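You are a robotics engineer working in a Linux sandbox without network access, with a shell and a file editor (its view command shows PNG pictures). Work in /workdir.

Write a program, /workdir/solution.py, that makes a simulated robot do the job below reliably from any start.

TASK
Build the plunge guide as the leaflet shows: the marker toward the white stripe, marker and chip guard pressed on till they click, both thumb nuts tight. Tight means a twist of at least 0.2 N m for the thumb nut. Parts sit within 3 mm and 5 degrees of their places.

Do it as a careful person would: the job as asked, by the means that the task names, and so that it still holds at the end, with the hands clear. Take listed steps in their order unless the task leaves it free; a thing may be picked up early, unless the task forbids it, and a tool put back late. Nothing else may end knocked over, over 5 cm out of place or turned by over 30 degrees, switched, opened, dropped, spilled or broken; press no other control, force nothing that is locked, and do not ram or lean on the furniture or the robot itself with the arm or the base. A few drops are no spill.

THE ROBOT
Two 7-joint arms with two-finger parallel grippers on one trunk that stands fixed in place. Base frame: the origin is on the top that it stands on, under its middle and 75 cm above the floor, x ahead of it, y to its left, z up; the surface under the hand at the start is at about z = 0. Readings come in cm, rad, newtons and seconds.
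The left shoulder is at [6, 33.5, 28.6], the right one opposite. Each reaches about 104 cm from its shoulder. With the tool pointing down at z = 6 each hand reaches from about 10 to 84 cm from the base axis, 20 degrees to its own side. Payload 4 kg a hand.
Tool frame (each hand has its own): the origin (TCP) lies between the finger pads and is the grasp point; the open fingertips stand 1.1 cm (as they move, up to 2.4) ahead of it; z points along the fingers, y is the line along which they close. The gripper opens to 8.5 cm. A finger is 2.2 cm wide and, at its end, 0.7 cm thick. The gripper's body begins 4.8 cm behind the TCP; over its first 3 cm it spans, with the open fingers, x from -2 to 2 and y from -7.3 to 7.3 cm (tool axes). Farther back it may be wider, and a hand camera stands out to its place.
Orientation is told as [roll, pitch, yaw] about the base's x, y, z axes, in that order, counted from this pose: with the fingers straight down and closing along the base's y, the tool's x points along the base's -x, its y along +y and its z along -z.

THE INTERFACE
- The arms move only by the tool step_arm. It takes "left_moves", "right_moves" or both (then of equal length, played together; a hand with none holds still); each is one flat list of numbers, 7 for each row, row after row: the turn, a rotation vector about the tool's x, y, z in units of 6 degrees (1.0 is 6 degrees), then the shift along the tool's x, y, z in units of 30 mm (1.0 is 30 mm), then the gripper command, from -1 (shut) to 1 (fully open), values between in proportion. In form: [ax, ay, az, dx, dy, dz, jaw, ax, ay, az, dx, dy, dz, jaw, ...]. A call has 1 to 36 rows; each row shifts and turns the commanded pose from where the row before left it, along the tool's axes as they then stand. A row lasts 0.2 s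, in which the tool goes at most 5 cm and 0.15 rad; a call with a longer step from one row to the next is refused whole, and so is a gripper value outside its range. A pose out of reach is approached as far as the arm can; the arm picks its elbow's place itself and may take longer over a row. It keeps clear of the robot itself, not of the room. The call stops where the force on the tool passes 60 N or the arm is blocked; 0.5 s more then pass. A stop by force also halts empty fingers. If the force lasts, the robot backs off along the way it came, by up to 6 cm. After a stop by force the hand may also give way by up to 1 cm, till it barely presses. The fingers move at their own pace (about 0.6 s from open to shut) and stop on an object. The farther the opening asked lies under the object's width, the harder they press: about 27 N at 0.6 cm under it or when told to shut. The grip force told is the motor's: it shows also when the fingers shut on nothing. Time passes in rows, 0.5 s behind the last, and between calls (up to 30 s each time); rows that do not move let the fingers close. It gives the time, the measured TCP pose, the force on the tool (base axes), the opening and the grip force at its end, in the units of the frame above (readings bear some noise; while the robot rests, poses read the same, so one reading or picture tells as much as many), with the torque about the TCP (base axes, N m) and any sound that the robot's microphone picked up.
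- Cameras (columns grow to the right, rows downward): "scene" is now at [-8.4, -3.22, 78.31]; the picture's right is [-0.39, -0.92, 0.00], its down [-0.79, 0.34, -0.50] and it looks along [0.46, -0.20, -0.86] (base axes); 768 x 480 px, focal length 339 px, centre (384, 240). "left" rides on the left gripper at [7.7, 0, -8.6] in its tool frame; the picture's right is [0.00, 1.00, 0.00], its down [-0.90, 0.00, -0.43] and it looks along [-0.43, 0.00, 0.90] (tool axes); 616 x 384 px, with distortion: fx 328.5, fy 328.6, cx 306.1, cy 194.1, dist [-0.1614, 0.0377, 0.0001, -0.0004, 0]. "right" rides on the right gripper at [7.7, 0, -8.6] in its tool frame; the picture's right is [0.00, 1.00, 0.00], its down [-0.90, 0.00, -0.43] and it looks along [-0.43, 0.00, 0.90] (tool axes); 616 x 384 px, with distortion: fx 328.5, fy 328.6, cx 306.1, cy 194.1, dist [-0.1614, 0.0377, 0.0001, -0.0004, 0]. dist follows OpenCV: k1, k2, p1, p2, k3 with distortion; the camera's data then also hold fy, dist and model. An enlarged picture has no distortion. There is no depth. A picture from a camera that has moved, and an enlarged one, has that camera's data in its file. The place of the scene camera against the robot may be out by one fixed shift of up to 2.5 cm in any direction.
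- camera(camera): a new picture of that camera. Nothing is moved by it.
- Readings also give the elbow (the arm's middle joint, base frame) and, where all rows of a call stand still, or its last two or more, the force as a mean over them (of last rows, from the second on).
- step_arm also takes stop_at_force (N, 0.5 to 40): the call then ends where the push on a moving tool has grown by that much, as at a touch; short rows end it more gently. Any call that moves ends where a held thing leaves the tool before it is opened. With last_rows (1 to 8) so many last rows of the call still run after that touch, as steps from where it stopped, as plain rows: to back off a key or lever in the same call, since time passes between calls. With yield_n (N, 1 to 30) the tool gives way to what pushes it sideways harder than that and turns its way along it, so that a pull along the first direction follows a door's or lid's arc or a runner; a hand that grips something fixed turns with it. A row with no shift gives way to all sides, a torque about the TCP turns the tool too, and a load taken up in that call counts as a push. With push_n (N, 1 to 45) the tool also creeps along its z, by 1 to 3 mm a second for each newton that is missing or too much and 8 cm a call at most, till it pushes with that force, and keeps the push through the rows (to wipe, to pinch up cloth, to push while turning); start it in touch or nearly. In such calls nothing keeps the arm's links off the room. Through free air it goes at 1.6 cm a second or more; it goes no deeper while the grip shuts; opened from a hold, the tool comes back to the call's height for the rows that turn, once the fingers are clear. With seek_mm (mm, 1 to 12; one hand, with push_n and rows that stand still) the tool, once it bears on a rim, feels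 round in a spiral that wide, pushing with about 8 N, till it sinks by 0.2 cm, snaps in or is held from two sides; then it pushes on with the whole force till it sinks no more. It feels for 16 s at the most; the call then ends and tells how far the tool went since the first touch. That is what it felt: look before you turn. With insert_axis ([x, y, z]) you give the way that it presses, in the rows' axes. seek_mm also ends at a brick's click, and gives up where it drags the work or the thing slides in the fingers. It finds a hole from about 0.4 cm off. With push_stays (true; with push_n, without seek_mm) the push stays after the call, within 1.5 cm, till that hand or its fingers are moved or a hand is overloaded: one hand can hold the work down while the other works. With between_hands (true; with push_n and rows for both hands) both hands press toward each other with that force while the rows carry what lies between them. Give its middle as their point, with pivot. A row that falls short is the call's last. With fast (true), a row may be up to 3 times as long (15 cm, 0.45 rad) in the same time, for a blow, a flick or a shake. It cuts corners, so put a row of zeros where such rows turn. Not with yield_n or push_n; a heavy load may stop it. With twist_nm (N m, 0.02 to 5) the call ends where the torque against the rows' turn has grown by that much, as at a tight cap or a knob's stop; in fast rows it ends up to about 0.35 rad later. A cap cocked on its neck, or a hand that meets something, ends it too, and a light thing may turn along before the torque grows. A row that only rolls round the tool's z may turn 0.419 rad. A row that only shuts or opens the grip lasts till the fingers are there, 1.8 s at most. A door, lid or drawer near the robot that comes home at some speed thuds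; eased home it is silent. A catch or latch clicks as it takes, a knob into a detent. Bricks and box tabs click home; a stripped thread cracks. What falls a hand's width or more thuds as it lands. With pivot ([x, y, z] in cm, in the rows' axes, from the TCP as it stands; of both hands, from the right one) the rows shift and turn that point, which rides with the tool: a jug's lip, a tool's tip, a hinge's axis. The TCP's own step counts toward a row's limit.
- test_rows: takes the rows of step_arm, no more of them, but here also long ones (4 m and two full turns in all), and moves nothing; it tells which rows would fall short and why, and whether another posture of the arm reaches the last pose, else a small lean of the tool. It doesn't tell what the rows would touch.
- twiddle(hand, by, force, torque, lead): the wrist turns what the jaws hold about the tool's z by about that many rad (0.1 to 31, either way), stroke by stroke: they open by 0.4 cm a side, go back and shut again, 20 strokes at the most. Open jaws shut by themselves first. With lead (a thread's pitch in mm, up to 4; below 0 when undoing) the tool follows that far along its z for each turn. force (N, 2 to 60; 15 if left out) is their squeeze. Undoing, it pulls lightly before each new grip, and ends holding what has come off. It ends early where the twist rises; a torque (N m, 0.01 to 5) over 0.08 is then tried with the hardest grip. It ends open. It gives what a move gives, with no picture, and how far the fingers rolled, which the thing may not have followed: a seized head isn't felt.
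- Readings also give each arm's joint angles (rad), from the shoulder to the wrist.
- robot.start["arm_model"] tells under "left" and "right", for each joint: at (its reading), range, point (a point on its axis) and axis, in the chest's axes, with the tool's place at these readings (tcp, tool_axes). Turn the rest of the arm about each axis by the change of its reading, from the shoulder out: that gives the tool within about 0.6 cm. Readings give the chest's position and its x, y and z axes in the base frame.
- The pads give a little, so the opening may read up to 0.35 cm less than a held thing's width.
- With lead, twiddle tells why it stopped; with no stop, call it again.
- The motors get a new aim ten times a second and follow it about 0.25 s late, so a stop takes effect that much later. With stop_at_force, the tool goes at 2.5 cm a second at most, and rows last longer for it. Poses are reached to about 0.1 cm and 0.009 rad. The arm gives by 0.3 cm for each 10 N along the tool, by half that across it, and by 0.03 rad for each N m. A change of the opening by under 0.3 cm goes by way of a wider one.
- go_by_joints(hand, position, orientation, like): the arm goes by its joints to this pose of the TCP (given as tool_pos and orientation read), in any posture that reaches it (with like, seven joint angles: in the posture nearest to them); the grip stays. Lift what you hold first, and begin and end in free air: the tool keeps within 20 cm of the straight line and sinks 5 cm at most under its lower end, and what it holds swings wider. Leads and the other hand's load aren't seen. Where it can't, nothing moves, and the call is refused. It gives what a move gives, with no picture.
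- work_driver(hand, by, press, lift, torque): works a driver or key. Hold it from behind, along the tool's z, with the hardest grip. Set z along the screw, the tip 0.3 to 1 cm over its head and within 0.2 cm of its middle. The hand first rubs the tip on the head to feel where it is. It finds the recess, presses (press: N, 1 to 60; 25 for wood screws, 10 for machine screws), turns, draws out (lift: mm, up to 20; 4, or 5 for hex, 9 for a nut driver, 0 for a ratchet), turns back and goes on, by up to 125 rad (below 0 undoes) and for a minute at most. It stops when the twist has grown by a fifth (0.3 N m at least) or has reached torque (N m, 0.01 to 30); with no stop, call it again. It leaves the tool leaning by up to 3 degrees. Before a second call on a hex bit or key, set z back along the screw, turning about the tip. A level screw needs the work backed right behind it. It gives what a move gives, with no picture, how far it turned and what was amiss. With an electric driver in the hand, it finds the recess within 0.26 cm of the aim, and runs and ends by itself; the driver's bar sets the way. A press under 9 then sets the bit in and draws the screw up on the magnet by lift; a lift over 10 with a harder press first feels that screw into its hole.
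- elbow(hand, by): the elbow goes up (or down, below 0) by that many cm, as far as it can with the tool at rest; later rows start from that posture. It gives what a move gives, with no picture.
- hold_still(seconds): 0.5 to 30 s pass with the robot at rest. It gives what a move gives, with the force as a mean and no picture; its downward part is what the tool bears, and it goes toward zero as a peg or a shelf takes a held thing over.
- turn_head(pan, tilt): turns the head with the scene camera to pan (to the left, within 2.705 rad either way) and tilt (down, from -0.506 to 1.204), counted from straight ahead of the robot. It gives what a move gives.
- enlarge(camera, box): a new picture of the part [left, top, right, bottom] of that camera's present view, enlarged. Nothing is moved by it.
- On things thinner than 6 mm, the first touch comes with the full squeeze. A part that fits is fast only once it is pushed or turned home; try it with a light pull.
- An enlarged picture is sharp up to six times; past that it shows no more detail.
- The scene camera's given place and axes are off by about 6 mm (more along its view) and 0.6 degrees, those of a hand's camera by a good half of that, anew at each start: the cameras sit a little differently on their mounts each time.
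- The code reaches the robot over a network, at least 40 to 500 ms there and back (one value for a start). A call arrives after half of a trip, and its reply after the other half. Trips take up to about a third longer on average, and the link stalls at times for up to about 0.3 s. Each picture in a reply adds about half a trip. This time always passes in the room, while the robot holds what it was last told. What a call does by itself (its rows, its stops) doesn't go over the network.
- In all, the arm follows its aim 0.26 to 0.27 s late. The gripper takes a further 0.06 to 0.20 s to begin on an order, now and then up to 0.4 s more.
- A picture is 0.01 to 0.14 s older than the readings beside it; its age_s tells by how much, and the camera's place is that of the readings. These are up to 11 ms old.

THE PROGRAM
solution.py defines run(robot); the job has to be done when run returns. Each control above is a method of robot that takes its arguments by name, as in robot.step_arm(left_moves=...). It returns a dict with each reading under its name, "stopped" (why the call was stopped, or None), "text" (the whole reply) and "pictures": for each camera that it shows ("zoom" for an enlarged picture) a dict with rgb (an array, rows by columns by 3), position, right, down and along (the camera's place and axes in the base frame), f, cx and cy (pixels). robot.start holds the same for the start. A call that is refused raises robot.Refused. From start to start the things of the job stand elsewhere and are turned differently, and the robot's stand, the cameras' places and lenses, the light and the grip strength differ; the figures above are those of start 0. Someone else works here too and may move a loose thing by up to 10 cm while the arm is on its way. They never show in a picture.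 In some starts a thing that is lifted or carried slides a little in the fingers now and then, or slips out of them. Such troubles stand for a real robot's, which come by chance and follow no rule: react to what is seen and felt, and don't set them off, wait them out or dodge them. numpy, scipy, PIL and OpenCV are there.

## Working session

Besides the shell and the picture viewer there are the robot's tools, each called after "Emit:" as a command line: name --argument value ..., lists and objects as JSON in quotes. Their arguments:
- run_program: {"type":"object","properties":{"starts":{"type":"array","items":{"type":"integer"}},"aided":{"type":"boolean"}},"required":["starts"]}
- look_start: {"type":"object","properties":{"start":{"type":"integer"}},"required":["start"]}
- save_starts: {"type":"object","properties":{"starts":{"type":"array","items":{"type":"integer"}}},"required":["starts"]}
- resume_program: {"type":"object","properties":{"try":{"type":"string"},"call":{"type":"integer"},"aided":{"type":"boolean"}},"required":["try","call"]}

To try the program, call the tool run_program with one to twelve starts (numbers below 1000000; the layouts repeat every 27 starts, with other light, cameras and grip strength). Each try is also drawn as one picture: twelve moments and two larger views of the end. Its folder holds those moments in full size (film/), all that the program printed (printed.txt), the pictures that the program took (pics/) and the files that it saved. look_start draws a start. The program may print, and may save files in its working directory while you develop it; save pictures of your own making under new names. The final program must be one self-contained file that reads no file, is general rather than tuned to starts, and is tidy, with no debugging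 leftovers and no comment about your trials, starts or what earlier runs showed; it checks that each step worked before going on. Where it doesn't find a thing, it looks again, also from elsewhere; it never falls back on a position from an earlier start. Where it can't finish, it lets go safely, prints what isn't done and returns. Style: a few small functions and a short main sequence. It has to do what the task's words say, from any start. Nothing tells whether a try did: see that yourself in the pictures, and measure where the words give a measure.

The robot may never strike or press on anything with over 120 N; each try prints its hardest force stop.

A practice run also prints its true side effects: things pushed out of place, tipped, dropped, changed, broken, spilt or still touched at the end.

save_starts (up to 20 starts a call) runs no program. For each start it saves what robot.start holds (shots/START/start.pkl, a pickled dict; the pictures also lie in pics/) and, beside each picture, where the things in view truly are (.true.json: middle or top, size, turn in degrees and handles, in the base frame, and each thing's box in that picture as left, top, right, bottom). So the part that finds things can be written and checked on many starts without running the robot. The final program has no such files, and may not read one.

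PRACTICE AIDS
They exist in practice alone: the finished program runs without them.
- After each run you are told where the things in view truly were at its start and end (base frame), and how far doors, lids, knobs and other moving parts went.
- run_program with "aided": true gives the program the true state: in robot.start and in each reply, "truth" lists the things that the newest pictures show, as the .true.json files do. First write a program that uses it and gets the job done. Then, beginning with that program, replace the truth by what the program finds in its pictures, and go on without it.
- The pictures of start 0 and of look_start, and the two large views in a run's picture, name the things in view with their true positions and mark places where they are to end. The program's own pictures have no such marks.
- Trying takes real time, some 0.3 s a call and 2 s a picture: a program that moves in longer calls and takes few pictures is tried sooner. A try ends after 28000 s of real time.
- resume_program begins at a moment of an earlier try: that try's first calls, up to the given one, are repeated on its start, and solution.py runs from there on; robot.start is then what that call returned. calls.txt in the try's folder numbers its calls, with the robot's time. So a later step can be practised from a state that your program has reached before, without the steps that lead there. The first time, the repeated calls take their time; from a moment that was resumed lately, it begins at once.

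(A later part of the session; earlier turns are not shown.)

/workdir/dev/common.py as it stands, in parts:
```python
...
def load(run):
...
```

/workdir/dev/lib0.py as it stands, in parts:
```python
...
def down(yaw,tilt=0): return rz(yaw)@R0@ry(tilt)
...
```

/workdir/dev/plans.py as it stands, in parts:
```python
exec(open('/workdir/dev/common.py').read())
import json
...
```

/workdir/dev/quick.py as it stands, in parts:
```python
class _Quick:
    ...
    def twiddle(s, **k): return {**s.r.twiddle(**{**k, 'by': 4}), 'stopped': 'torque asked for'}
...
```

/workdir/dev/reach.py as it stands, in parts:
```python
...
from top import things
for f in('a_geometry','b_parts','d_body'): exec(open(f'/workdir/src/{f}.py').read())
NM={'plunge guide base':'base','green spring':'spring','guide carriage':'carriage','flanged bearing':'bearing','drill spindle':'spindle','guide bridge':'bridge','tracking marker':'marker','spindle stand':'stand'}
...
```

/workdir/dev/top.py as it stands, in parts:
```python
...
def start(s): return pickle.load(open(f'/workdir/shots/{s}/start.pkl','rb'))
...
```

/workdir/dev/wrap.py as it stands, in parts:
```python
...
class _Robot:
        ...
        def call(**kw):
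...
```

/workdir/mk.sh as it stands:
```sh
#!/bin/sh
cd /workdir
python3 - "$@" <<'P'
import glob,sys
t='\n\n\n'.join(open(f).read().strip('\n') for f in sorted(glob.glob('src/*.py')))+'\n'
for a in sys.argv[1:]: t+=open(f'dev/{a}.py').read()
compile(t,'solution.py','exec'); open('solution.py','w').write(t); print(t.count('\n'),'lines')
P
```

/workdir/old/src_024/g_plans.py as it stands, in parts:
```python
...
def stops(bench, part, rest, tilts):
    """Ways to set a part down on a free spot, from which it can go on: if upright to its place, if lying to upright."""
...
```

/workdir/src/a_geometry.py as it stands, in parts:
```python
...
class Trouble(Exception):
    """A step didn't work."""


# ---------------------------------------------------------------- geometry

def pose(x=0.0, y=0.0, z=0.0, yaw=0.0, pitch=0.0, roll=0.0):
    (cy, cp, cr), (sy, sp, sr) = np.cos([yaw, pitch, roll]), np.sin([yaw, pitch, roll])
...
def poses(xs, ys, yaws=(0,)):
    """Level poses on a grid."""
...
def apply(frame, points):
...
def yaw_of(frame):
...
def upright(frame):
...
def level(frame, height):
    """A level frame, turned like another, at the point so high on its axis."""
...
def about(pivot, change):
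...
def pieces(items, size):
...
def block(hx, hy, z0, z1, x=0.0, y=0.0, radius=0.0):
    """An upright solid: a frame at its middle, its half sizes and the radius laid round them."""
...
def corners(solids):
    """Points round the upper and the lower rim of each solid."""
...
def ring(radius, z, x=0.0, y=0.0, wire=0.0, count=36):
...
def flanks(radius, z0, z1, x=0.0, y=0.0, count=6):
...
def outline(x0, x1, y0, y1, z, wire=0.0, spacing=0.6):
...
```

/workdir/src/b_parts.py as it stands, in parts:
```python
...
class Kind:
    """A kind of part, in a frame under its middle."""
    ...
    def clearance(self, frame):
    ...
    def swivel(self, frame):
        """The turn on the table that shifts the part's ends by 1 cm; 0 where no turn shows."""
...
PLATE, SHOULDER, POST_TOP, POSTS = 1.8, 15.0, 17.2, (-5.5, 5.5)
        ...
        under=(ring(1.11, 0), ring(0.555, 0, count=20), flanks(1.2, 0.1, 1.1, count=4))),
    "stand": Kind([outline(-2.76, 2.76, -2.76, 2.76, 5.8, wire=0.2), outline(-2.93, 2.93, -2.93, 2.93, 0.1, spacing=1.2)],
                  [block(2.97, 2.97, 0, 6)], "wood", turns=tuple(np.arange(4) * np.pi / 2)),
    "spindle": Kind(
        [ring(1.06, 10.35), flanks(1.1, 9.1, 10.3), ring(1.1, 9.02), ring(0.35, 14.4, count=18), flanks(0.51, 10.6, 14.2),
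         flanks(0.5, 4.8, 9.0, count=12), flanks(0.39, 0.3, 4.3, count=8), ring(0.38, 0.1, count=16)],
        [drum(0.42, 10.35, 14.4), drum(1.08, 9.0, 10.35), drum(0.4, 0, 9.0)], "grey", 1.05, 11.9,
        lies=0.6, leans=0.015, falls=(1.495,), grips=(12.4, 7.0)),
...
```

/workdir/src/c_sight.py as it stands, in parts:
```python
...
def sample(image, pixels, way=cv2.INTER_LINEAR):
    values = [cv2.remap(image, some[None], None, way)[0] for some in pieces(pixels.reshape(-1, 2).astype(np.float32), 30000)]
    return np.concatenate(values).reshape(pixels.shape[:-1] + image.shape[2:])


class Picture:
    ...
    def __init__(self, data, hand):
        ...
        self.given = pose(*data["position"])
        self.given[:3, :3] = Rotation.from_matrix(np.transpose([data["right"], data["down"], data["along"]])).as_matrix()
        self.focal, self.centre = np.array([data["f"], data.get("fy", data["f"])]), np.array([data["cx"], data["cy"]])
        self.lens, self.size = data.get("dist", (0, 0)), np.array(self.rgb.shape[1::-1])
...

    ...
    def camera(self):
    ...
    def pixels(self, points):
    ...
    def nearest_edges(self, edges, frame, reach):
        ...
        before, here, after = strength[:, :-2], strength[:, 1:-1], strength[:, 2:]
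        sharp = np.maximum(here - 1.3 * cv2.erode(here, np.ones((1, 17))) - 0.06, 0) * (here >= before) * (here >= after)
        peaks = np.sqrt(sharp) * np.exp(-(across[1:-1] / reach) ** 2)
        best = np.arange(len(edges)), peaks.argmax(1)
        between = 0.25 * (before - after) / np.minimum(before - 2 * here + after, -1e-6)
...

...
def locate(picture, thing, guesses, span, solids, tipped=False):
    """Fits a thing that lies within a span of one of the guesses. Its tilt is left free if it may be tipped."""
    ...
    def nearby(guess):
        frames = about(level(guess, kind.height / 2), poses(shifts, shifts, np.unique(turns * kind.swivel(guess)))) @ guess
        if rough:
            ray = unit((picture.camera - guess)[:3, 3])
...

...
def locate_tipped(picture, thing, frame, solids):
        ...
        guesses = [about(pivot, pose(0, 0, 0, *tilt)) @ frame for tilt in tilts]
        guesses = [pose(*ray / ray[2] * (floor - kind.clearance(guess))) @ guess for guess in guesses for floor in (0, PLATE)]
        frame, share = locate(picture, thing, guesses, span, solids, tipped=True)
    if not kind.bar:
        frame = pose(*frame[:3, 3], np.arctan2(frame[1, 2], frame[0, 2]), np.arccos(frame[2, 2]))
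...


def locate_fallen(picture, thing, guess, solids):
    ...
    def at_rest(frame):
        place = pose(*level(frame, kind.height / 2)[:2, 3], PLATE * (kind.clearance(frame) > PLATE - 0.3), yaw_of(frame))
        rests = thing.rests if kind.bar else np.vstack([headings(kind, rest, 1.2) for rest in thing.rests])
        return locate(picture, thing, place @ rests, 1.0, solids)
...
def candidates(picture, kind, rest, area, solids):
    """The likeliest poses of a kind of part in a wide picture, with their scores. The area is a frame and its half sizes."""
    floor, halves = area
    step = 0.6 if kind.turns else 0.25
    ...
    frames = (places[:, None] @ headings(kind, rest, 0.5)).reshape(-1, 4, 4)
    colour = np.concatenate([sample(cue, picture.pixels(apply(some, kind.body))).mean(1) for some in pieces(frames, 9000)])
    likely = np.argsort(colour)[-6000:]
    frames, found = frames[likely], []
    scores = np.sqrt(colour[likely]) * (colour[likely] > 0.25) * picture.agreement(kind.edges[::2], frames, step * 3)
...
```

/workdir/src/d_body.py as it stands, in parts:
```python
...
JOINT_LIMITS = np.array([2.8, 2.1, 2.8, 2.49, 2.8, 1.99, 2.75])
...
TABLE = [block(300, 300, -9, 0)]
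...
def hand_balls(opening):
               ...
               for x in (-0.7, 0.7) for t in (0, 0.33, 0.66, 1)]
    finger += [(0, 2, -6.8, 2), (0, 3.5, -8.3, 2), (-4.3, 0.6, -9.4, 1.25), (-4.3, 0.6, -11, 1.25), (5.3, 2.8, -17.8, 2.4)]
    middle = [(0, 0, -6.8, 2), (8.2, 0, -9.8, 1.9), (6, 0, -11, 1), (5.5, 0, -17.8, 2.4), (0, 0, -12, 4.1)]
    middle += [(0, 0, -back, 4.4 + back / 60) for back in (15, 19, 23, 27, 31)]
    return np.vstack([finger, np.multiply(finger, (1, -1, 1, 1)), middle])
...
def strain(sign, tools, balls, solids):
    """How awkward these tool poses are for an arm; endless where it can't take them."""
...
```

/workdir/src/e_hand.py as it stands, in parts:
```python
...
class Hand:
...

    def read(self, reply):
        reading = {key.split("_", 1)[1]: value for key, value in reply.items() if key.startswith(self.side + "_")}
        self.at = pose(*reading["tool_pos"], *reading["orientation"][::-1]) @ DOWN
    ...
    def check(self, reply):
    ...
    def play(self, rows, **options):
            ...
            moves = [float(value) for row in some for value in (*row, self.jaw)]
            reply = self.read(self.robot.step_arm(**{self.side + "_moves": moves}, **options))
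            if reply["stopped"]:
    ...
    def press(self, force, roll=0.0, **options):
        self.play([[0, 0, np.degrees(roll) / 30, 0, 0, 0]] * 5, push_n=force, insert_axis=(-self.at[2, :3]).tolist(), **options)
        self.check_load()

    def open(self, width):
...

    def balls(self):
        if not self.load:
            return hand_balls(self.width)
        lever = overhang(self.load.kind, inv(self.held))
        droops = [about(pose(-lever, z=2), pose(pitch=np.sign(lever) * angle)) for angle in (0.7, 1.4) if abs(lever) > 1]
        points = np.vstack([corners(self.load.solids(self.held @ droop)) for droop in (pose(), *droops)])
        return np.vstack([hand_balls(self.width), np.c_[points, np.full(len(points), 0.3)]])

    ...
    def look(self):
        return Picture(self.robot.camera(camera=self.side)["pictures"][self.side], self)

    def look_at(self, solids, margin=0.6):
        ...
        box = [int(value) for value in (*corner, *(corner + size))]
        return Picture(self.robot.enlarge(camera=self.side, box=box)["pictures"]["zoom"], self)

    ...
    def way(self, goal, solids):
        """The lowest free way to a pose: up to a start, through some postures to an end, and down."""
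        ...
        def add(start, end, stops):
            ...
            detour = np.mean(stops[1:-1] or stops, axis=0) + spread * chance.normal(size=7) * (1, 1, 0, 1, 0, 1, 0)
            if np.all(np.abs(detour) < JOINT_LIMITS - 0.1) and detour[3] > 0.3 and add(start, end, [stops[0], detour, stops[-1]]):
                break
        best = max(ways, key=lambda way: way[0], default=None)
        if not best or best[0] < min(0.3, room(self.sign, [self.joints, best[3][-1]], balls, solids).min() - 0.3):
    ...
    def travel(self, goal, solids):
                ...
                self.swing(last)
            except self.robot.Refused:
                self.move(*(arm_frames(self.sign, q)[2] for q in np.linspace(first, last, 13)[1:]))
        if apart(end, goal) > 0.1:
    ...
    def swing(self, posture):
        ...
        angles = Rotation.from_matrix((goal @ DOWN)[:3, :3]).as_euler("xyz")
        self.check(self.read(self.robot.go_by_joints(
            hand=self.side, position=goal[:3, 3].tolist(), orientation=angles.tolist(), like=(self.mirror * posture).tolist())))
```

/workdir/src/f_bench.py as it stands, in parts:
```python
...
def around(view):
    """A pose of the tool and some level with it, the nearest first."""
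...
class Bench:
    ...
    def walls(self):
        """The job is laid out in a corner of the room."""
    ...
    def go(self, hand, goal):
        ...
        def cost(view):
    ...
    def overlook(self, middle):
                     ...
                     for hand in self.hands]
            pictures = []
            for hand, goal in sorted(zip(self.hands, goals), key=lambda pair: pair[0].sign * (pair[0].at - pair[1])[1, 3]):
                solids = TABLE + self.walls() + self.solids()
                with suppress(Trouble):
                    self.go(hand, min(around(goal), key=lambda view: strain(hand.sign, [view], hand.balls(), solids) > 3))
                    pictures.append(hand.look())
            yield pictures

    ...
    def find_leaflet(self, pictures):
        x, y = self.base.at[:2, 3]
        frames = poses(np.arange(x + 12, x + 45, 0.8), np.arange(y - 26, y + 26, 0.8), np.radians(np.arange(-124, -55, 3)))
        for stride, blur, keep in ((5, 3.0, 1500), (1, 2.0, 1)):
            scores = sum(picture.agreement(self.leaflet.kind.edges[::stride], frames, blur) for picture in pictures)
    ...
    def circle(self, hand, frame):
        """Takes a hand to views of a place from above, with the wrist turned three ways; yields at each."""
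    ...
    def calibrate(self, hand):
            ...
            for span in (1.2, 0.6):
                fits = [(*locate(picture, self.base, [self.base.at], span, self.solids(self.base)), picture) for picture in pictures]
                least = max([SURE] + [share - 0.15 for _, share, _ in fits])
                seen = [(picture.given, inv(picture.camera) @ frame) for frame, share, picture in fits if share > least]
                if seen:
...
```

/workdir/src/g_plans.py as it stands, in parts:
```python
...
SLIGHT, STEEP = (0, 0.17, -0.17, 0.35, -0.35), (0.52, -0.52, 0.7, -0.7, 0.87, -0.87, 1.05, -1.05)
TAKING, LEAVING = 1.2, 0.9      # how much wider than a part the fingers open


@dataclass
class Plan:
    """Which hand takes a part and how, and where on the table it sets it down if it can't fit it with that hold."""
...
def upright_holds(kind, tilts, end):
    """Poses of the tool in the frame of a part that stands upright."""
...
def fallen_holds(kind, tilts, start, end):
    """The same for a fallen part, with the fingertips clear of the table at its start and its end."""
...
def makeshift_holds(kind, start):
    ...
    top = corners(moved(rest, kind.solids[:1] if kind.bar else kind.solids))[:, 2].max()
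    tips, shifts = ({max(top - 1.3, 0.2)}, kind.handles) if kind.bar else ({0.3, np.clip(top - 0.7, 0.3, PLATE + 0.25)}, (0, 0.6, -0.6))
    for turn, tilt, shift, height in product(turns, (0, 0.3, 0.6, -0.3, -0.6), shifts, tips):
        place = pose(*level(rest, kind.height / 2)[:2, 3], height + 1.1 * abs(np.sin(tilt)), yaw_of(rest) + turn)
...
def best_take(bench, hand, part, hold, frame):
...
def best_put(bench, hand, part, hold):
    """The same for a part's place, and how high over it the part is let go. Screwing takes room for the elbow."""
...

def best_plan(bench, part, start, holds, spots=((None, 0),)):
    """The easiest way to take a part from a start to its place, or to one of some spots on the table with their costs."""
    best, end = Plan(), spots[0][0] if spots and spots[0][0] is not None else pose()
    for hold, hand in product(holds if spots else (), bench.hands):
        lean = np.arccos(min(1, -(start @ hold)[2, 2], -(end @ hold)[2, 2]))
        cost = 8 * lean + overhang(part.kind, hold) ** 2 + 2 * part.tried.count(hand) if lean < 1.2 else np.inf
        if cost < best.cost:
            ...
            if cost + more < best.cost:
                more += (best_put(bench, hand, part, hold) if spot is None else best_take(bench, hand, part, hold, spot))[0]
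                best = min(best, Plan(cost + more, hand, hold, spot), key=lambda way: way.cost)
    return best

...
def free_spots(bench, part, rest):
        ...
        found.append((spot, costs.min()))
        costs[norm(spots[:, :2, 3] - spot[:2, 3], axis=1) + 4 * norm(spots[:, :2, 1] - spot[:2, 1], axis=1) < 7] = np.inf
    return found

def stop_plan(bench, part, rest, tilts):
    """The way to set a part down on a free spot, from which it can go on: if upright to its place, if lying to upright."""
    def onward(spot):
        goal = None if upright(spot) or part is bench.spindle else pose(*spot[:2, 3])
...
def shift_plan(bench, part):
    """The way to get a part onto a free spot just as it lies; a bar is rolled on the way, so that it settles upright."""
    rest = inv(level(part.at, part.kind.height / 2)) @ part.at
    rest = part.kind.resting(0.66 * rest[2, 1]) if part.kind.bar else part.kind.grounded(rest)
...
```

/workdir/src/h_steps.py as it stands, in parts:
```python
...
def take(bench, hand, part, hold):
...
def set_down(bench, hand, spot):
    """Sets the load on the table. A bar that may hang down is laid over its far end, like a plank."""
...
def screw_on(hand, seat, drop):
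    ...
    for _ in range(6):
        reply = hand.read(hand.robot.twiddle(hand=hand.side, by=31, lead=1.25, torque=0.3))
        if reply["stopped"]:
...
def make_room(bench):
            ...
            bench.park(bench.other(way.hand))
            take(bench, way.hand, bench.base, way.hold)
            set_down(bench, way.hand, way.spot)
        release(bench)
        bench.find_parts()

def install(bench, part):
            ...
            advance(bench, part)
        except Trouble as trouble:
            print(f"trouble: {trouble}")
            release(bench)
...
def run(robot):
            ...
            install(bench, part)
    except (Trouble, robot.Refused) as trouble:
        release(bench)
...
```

```bash
cd /workdir && cat dev/ed.py && cat > /tmp/tidy.py <<'P'
import sys; sys.path.insert(0,'/workdir/dev')
def sub(f,a,b):
    p=f'/workdir/src/{f}.py'; t=open(p).read(); assert t.count(a)==1,(f,a,t.count(a)); open(p,'w').write(t.replace(a,b))
sub('a_geometry','''    """A step didn't work."""
''','''    """A step didn't work."""


class Refusal(Trouble):
    """The robot refused a call."""
''')
sub('b_parts','''    "stand": Kind([outline(-2.76, 2.76, -2.76, 2.76, 5.8, wire=0.2), outline(-2.93, 2.93, -2.93, 2.93, 0.1, spacing=1.2)],
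                  [block(2.97, 2.97, 0, 6)], "wood", turns=tuple(np.arange(4) * np.pi / 2)),''','''    "stand": Kind(
        [outline(-2.76, 2.76, -2.76, 2.76, 5.8, wire=0.2), outline(-2.93, 2.93, -2.93, 2.93, 0.1, spacing=1.2)],
        [block(2.97, 2.97, 0, 6)], "wood", turns=tuple(np.arange(4) * np.pi / 2)),''')
sub('b_parts','''ring(0.35, 14.4, count=18), flanks(0.51, 10.6, 14.2),
         flanks(0.5, 4.8, 9.0, count=12), flanks(0.39, 0.3, 4.3, count=8), ring(0.38, 0.1, count=16)],''','''ring(0.35, 14.4, count=18),
         flanks(0.51, 10.6, 14.2), flanks(0.5, 4.8, 9.0, count=12), flanks(0.39, 0.3, 4.3, count=8),
         ring(0.38, 0.1, count=16)],''')
sub('c_sight','''    values = [cv2.remap(image, some[None], None, way)[0] for some in pieces(pixels.reshape(-1, 2).astype(np.float32), 30000)]
''','''    flat = pixels.reshape(-1, 2).astype(np.float32)
    values = [cv2.remap(image, some[None], None, way)[0] for some in pieces(flat, 30000)]
''')
sub('c_sight','''        self.given[:3, :3] = Rotation.from_matrix(np.transpose([data["right"], data["down"], data["along"]])).as_matrix()
''','''        axes = np.transpose([data["right"], data["down"], data["along"]])
        self.given[:3, :3] = Rotation.from_matrix(axes).as_matrix()
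''')
sub('c_sight','''        sharp = np.maximum(here - 1.3 * cv2.erode(here, np.ones((1, 17))) - 0.06, 0) * (here >= before) * (here >= after)
''','''        sharp = np.maximum(here - 1.3 * cv2.erode(here, np.ones((1, 17))) - 0.06, 0)
        sharp *= (here >= before) & (here >= after)
''')
sub('c_sight','''        frames = about(level(guess, kind.height / 2), poses(shifts, shifts, np.unique(turns * kind.swivel(guess)))) @ guess
''','''        changes = poses(shifts, shifts, np.unique(turns * kind.swivel(guess)))
        frames = about(level(guess, kind.height / 2), changes) @ guess
''')
sub('c_sight','''        guesses = [pose(*ray / ray[2] * (floor - kind.clearance(guess))) @ guess for guess in guesses for floor in (0, PLATE)]
''','''        guesses = [pose(*ray / ray[2] * (floor - kind.clearance(guess))) @ guess
                   for guess, floor in product(guesses, (0, PLATE))]
''')
sub('c_sight','''        place = pose(*level(frame, kind.height / 2)[:2, 3], PLATE * (kind.clearance(frame) > PLATE - 0.3), yaw_of(frame))
''','''        floor = PLATE if kind.clearance(frame) > PLATE - 0.3 else 0
        place = pose(*level(frame, kind.height / 2)[:2, 3], floor, yaw_of(frame))
''')
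sub('c_sight','''    """The likeliest poses of a kind of part in a wide picture, with their scores. The area is a frame and its half sizes."""
''','''    """The likeliest poses of a kind of part in a wide picture, with scores. An area is a frame and two half sizes."""
''')
sub('c_sight','''    colour = np.concatenate([sample(cue, picture.pixels(apply(some, kind.body))).mean(1) for some in pieces(frames, 9000)])
''','''    colour = np.concatenate([sample(cue, picture.pixels(apply(some, kind.body))).mean(1)
                             for some in pieces(frames, 9000)])
''')
sub('d_body','''    finger += [(0, 2, -6.8, 2), (0, 3.5, -8.3, 2), (-4.3, 0.6, -9.4, 1.25), (-4.3, 0.6, -11, 1.25), (5.3, 2.8, -17.8, 2.4)]
''','''    finger += [(0, 2, -6.8, 2), (0, 3.5, -8.3, 2), (-4.3, 0.6, -9.4, 1.25), (-4.3, 0.6, -11, 1.25),
               (5.3, 2.8, -17.8, 2.4)]
''')
sub('e_hand','''    def read(self, reply):
''','''    def call(self, control, **arguments):
        try:
            return getattr(self.robot, control)(**arguments)
        except self.robot.Refused as reason:
            raise Refusal(f"{control} was refused: {reason}") from reason

    def read(self, reply):
''')
sub('e_hand','''self.read(self.robot.step_arm(**{''','''self.read(self.call("step_arm", **{''')
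sub('e_hand','''        self.play([[0, 0, np.degrees(roll) / 30, 0, 0, 0]] * 5, push_n=force, insert_axis=(-self.at[2, :3]).tolist(), **options)
''','''        rows, down = [[0, 0, np.degrees(roll) / 30, 0, 0, 0]] * 5, -self.at[2, :3]
        self.play(rows, push_n=force, insert_axis=down.tolist(), **options)
''')
sub('e_hand','''        droops = [about(pose(-lever, z=2), pose(pitch=np.sign(lever) * angle)) for angle in (0.7, 1.4) if abs(lever) > 1]
        points = np.vstack([corners(self.load.solids(self.held @ droop)) for droop in (pose(), *droops)])
''','''        angles = np.sign(lever) * np.array((0, 0.7, 1.4) if abs(lever) > 1 else (0,))
        droops = [about(pose(-lever, z=2), pose(pitch=angle)) for angle in angles]
        points = np.vstack([corners(self.load.solids(self.held @ droop)) for droop in droops])
''')
sub('e_hand','''    def balls(self):
''','''    def balls(self):
        """The hand and its load, also as that may come to hang."""
''')
sub('e_hand','''self.robot.camera(camera=self.side)''','''self.call("camera", camera=self.side)''')
sub('e_hand','''self.robot.enlarge(camera=self.side, box=box)''','''self.call("enlarge", camera=self.side, box=box)''')
sub('e_hand','''            if np.all(np.abs(detour) < JOINT_LIMITS - 0.1) and detour[3] > 0.3 and add(start, end, [stops[0], detour, stops[-1]]):
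                break
''','''            possible = np.all(np.abs(detour) < JOINT_LIMITS - 0.1) and detour[3] > 0.3
            if possible and add(start, end, [stops[0], detour, stops[-1]]):
                break
''')
sub('e_hand','''            except self.robot.Refused:
                self.move''','''            except Refusal:
                self.move''')
sub('e_hand','''        self.check(self.read(self.robot.go_by_joints(
            hand=self.side, position=goal[:3, 3].tolist(), orientation=angles.tolist(), like=(self.mirror * posture).tolist())))''',
'''        self.check(self.read(self.call("go_by_joints", hand=self.side, position=goal[:3, 3].tolist(),
                                       orientation=angles.tolist(), like=(self.mirror * posture).tolist())))''')
sub('f_bench','''            pictures = []
            for hand, goal in sorted(zip(self.hands, goals), key=lambda pair: pair[0].sign * (pair[0].at - pair[1])[1, 3]):
                solids = TABLE + self.walls() + self.solids()
                with suppress(Trouble):
                    self.go(hand, min(around(goal), key=lambda view: strain(hand.sign, [view], hand.balls(), solids) > 3))
''','''            outward_first = sorted(zip(self.hands, goals), key=lambda pair: pair[0].sign * (pair[0].at - pair[1])[1, 3])
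            pictures, solids = [], TABLE + self.walls() + self.solids()
            for hand, goal in outward_first:
                easy = (view for view in around(goal) if strain(hand.sign, [view], hand.balls(), solids) <= 3)
                with suppress(Trouble):
                    self.go(hand, next(easy, goal))
''')
sub('f_bench','''        frames = poses(np.arange(x + 12, x + 45, 0.8), np.arange(y - 26, y + 26, 0.8), np.radians(np.arange(-124, -55, 3)))
''','''        yaws = np.radians(np.arange(-124, -55, 3))
        frames = poses(np.arange(x + 12, x + 45, 0.8), np.arange(y - 26, y + 26, 0.8), yaws)
''')
sub('f_bench','''            with suppress(Trouble):
                for _ in self.circle(hand, pose(*part.last[:2, 3])) if part.at is None and part.last is not None else ():
                    yield [hand.look()]
''','''            if part.at is None and part.last is not None:
                with suppress(Trouble):
                    for _ in self.circle(hand, pose(*part.last[:2, 3])):
                        yield [hand.look()]
''')
sub('f_bench','''                fits = [(*locate(picture, self.base, [self.base.at], span, self.solids(self.base)), picture) for picture in pictures]
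''','''                fits = [(*locate(picture, self.base, [self.base.at], span, self.solids(self.base)), picture)
                        for picture in pictures]
''')
sub('g_plans','''    tips, shifts = ({max(top - 1.3, 0.2)}, kind.handles) if kind.bar else ({0.3, np.clip(top - 0.7, 0.3, PLATE + 0.25)}, (0, 0.6, -0.6))
''','''    tips = {max(top - 1.3, 0.2)} if kind.bar else {0.3, np.clip(top - 0.7, 0.3, PLATE + 0.25)}
    shifts = kind.handles if kind.bar else (0, 0.6, -0.6)
''')
sub('g_plans','''def best_plan(bench, part, start, holds, spots=((None, 0),)):
    """The easiest way to take a part from a start to its place, or to one of some spots on the table with their costs."""
    best, end = Plan(), spots[0][0] if spots and spots[0][0] is not None else pose()
    for hold, hand in product(holds if spots else (), bench.hands):
        lean = np.arccos(min(1, -(start @ hold)[2, 2], -(end @ hold)[2, 2]))
''','''def first_spot(spots):
    return next((spot for spot, _ in spots), None)


def best_plan(bench, part, start, holds, spots=HOME):
    """The easiest way to take a part from a start to one of some spots, each with its cost."""
    best, ends = Plan(), (start, pose() if first_spot(spots) is None else first_spot(spots))
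    for hold, hand in product(holds if spots else (), bench.hands):
        lean = np.arccos(min(1, *(-(end @ hold)[2, 2] for end in ends)))
''')
sub('g_plans','''                more += (best_put(bench, hand, part, hold) if spot is None else best_take(bench, hand, part, hold, spot))[0]
                best = min(best, Plan(cost + more, hand, hold, spot), key=lambda way: way.cost)
''','''                last = best_put(bench, hand, part, hold) if spot is None else best_take(bench, hand, part, hold, spot)
                best = min(best, Plan(cost + more + last[0], hand, hold, spot), key=lambda way: way.cost)
''')
sub('g_plans','''spots=((None, 0),)):
    end = spots[0][0] if spots else None
    holds = upright_holds(part.kind, tilts, end) if start[2, 2] > 0.75 else fallen_holds(part.kind, tilts, start, end)
''','''spots=HOME):
    kind, end = part.kind, first_spot(spots)
    holds = upright_holds(kind, tilts, end) if start[2, 2] > 0.75 else fallen_holds(kind, tilts, start, end)
''')
sub('g_plans','''how much wider than a part the fingers open
''','''how much wider than a part the fingers open
HOME = ((None, 0),)             # instead of spots on the table: the part's place in the guide
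''')
sub('g_plans','''        costs[norm(spots[:, :2, 3] - spot[:2, 3], axis=1) + 4 * norm(spots[:, :2, 1] - spot[:2, 1], axis=1) < 7] = np.inf
''','''        unlike = norm(spots[:, :2] - spot[:2], axis=1)
        costs[unlike[:, 3] + 4 * unlike[:, 1] < 7] = np.inf
''')
sub('g_plans','''    """The way to set a part down on a free spot, from which it can go on: if upright to its place, if lying to upright."""
''','''    """The way to set a part on a free spot from which it can go on: if upright to its place, if lying to upright."""
''')
sub('g_plans','''    """The way to get a part onto a free spot just as it lies; a bar is rolled on the way, so that it settles upright."""
''','''    """The way to get a part onto a free spot as it lies; a bar is rolled on the way, so that it settles upright."""
''')
sub('h_steps','''hand.read(hand.robot.twiddle(hand=hand.side,''','''hand.read(hand.call("twiddle", hand=hand.side,''')
sub('h_steps','''            take(bench, way.hand, bench.base, way.hold)
            set_down(bench, way.hand, way.spot)
''','''            take(bench, way.hand, bench.base, way.hold)
            if way.hand.load:
                set_down(bench, way.hand, way.spot)
''')
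sub('h_steps','''print(f"trouble: {trouble}")''','''print(f"{trouble}; looking again")''')
sub('h_steps','''    except (Trouble, robot.Refused) as trouble:''','''    except Trouble as trouble:''')
P
python3 /tmp/tidy.py && ./mk.sh && awk 'length>120{print FILENAME": "FNR": "length": "$0}' src/*.py; (python3 dev/plans.py $(seq 0 13) > /tmp/p7a.txt) & python3 dev/plans.py $(seq 14 26) > /tmp/p7b.txt; wait; cat /tmp/p7a.txt /tmp/p7b.txt > /tmp/p7.txt; diff /tmp/p6.txt /tmp/p7.txt && echo same
```

```text
def sub(f,*pairs):
    f='/workdir/'+f; s=open(f).read()
    for a,b in zip(pairs[::2],pairs[1::2]):
        assert a in s,(f,a); s=s.replace(a,b)
    open(f,'w').write(s)
def between(f,a,b,new):
    f='/workdir/'+f; s=open(f).read(); i=s.index(a); j=s.index(b,i+1) if b else len(s); open(f,'w').write(s[:i]+new+s[j:])
1504 lines
same
```

```bash
cd /workdir && ./mk.sh && cp -r src old/src_026 && cp solution.py old/solution_026.py
```

```text
1504 lines
```

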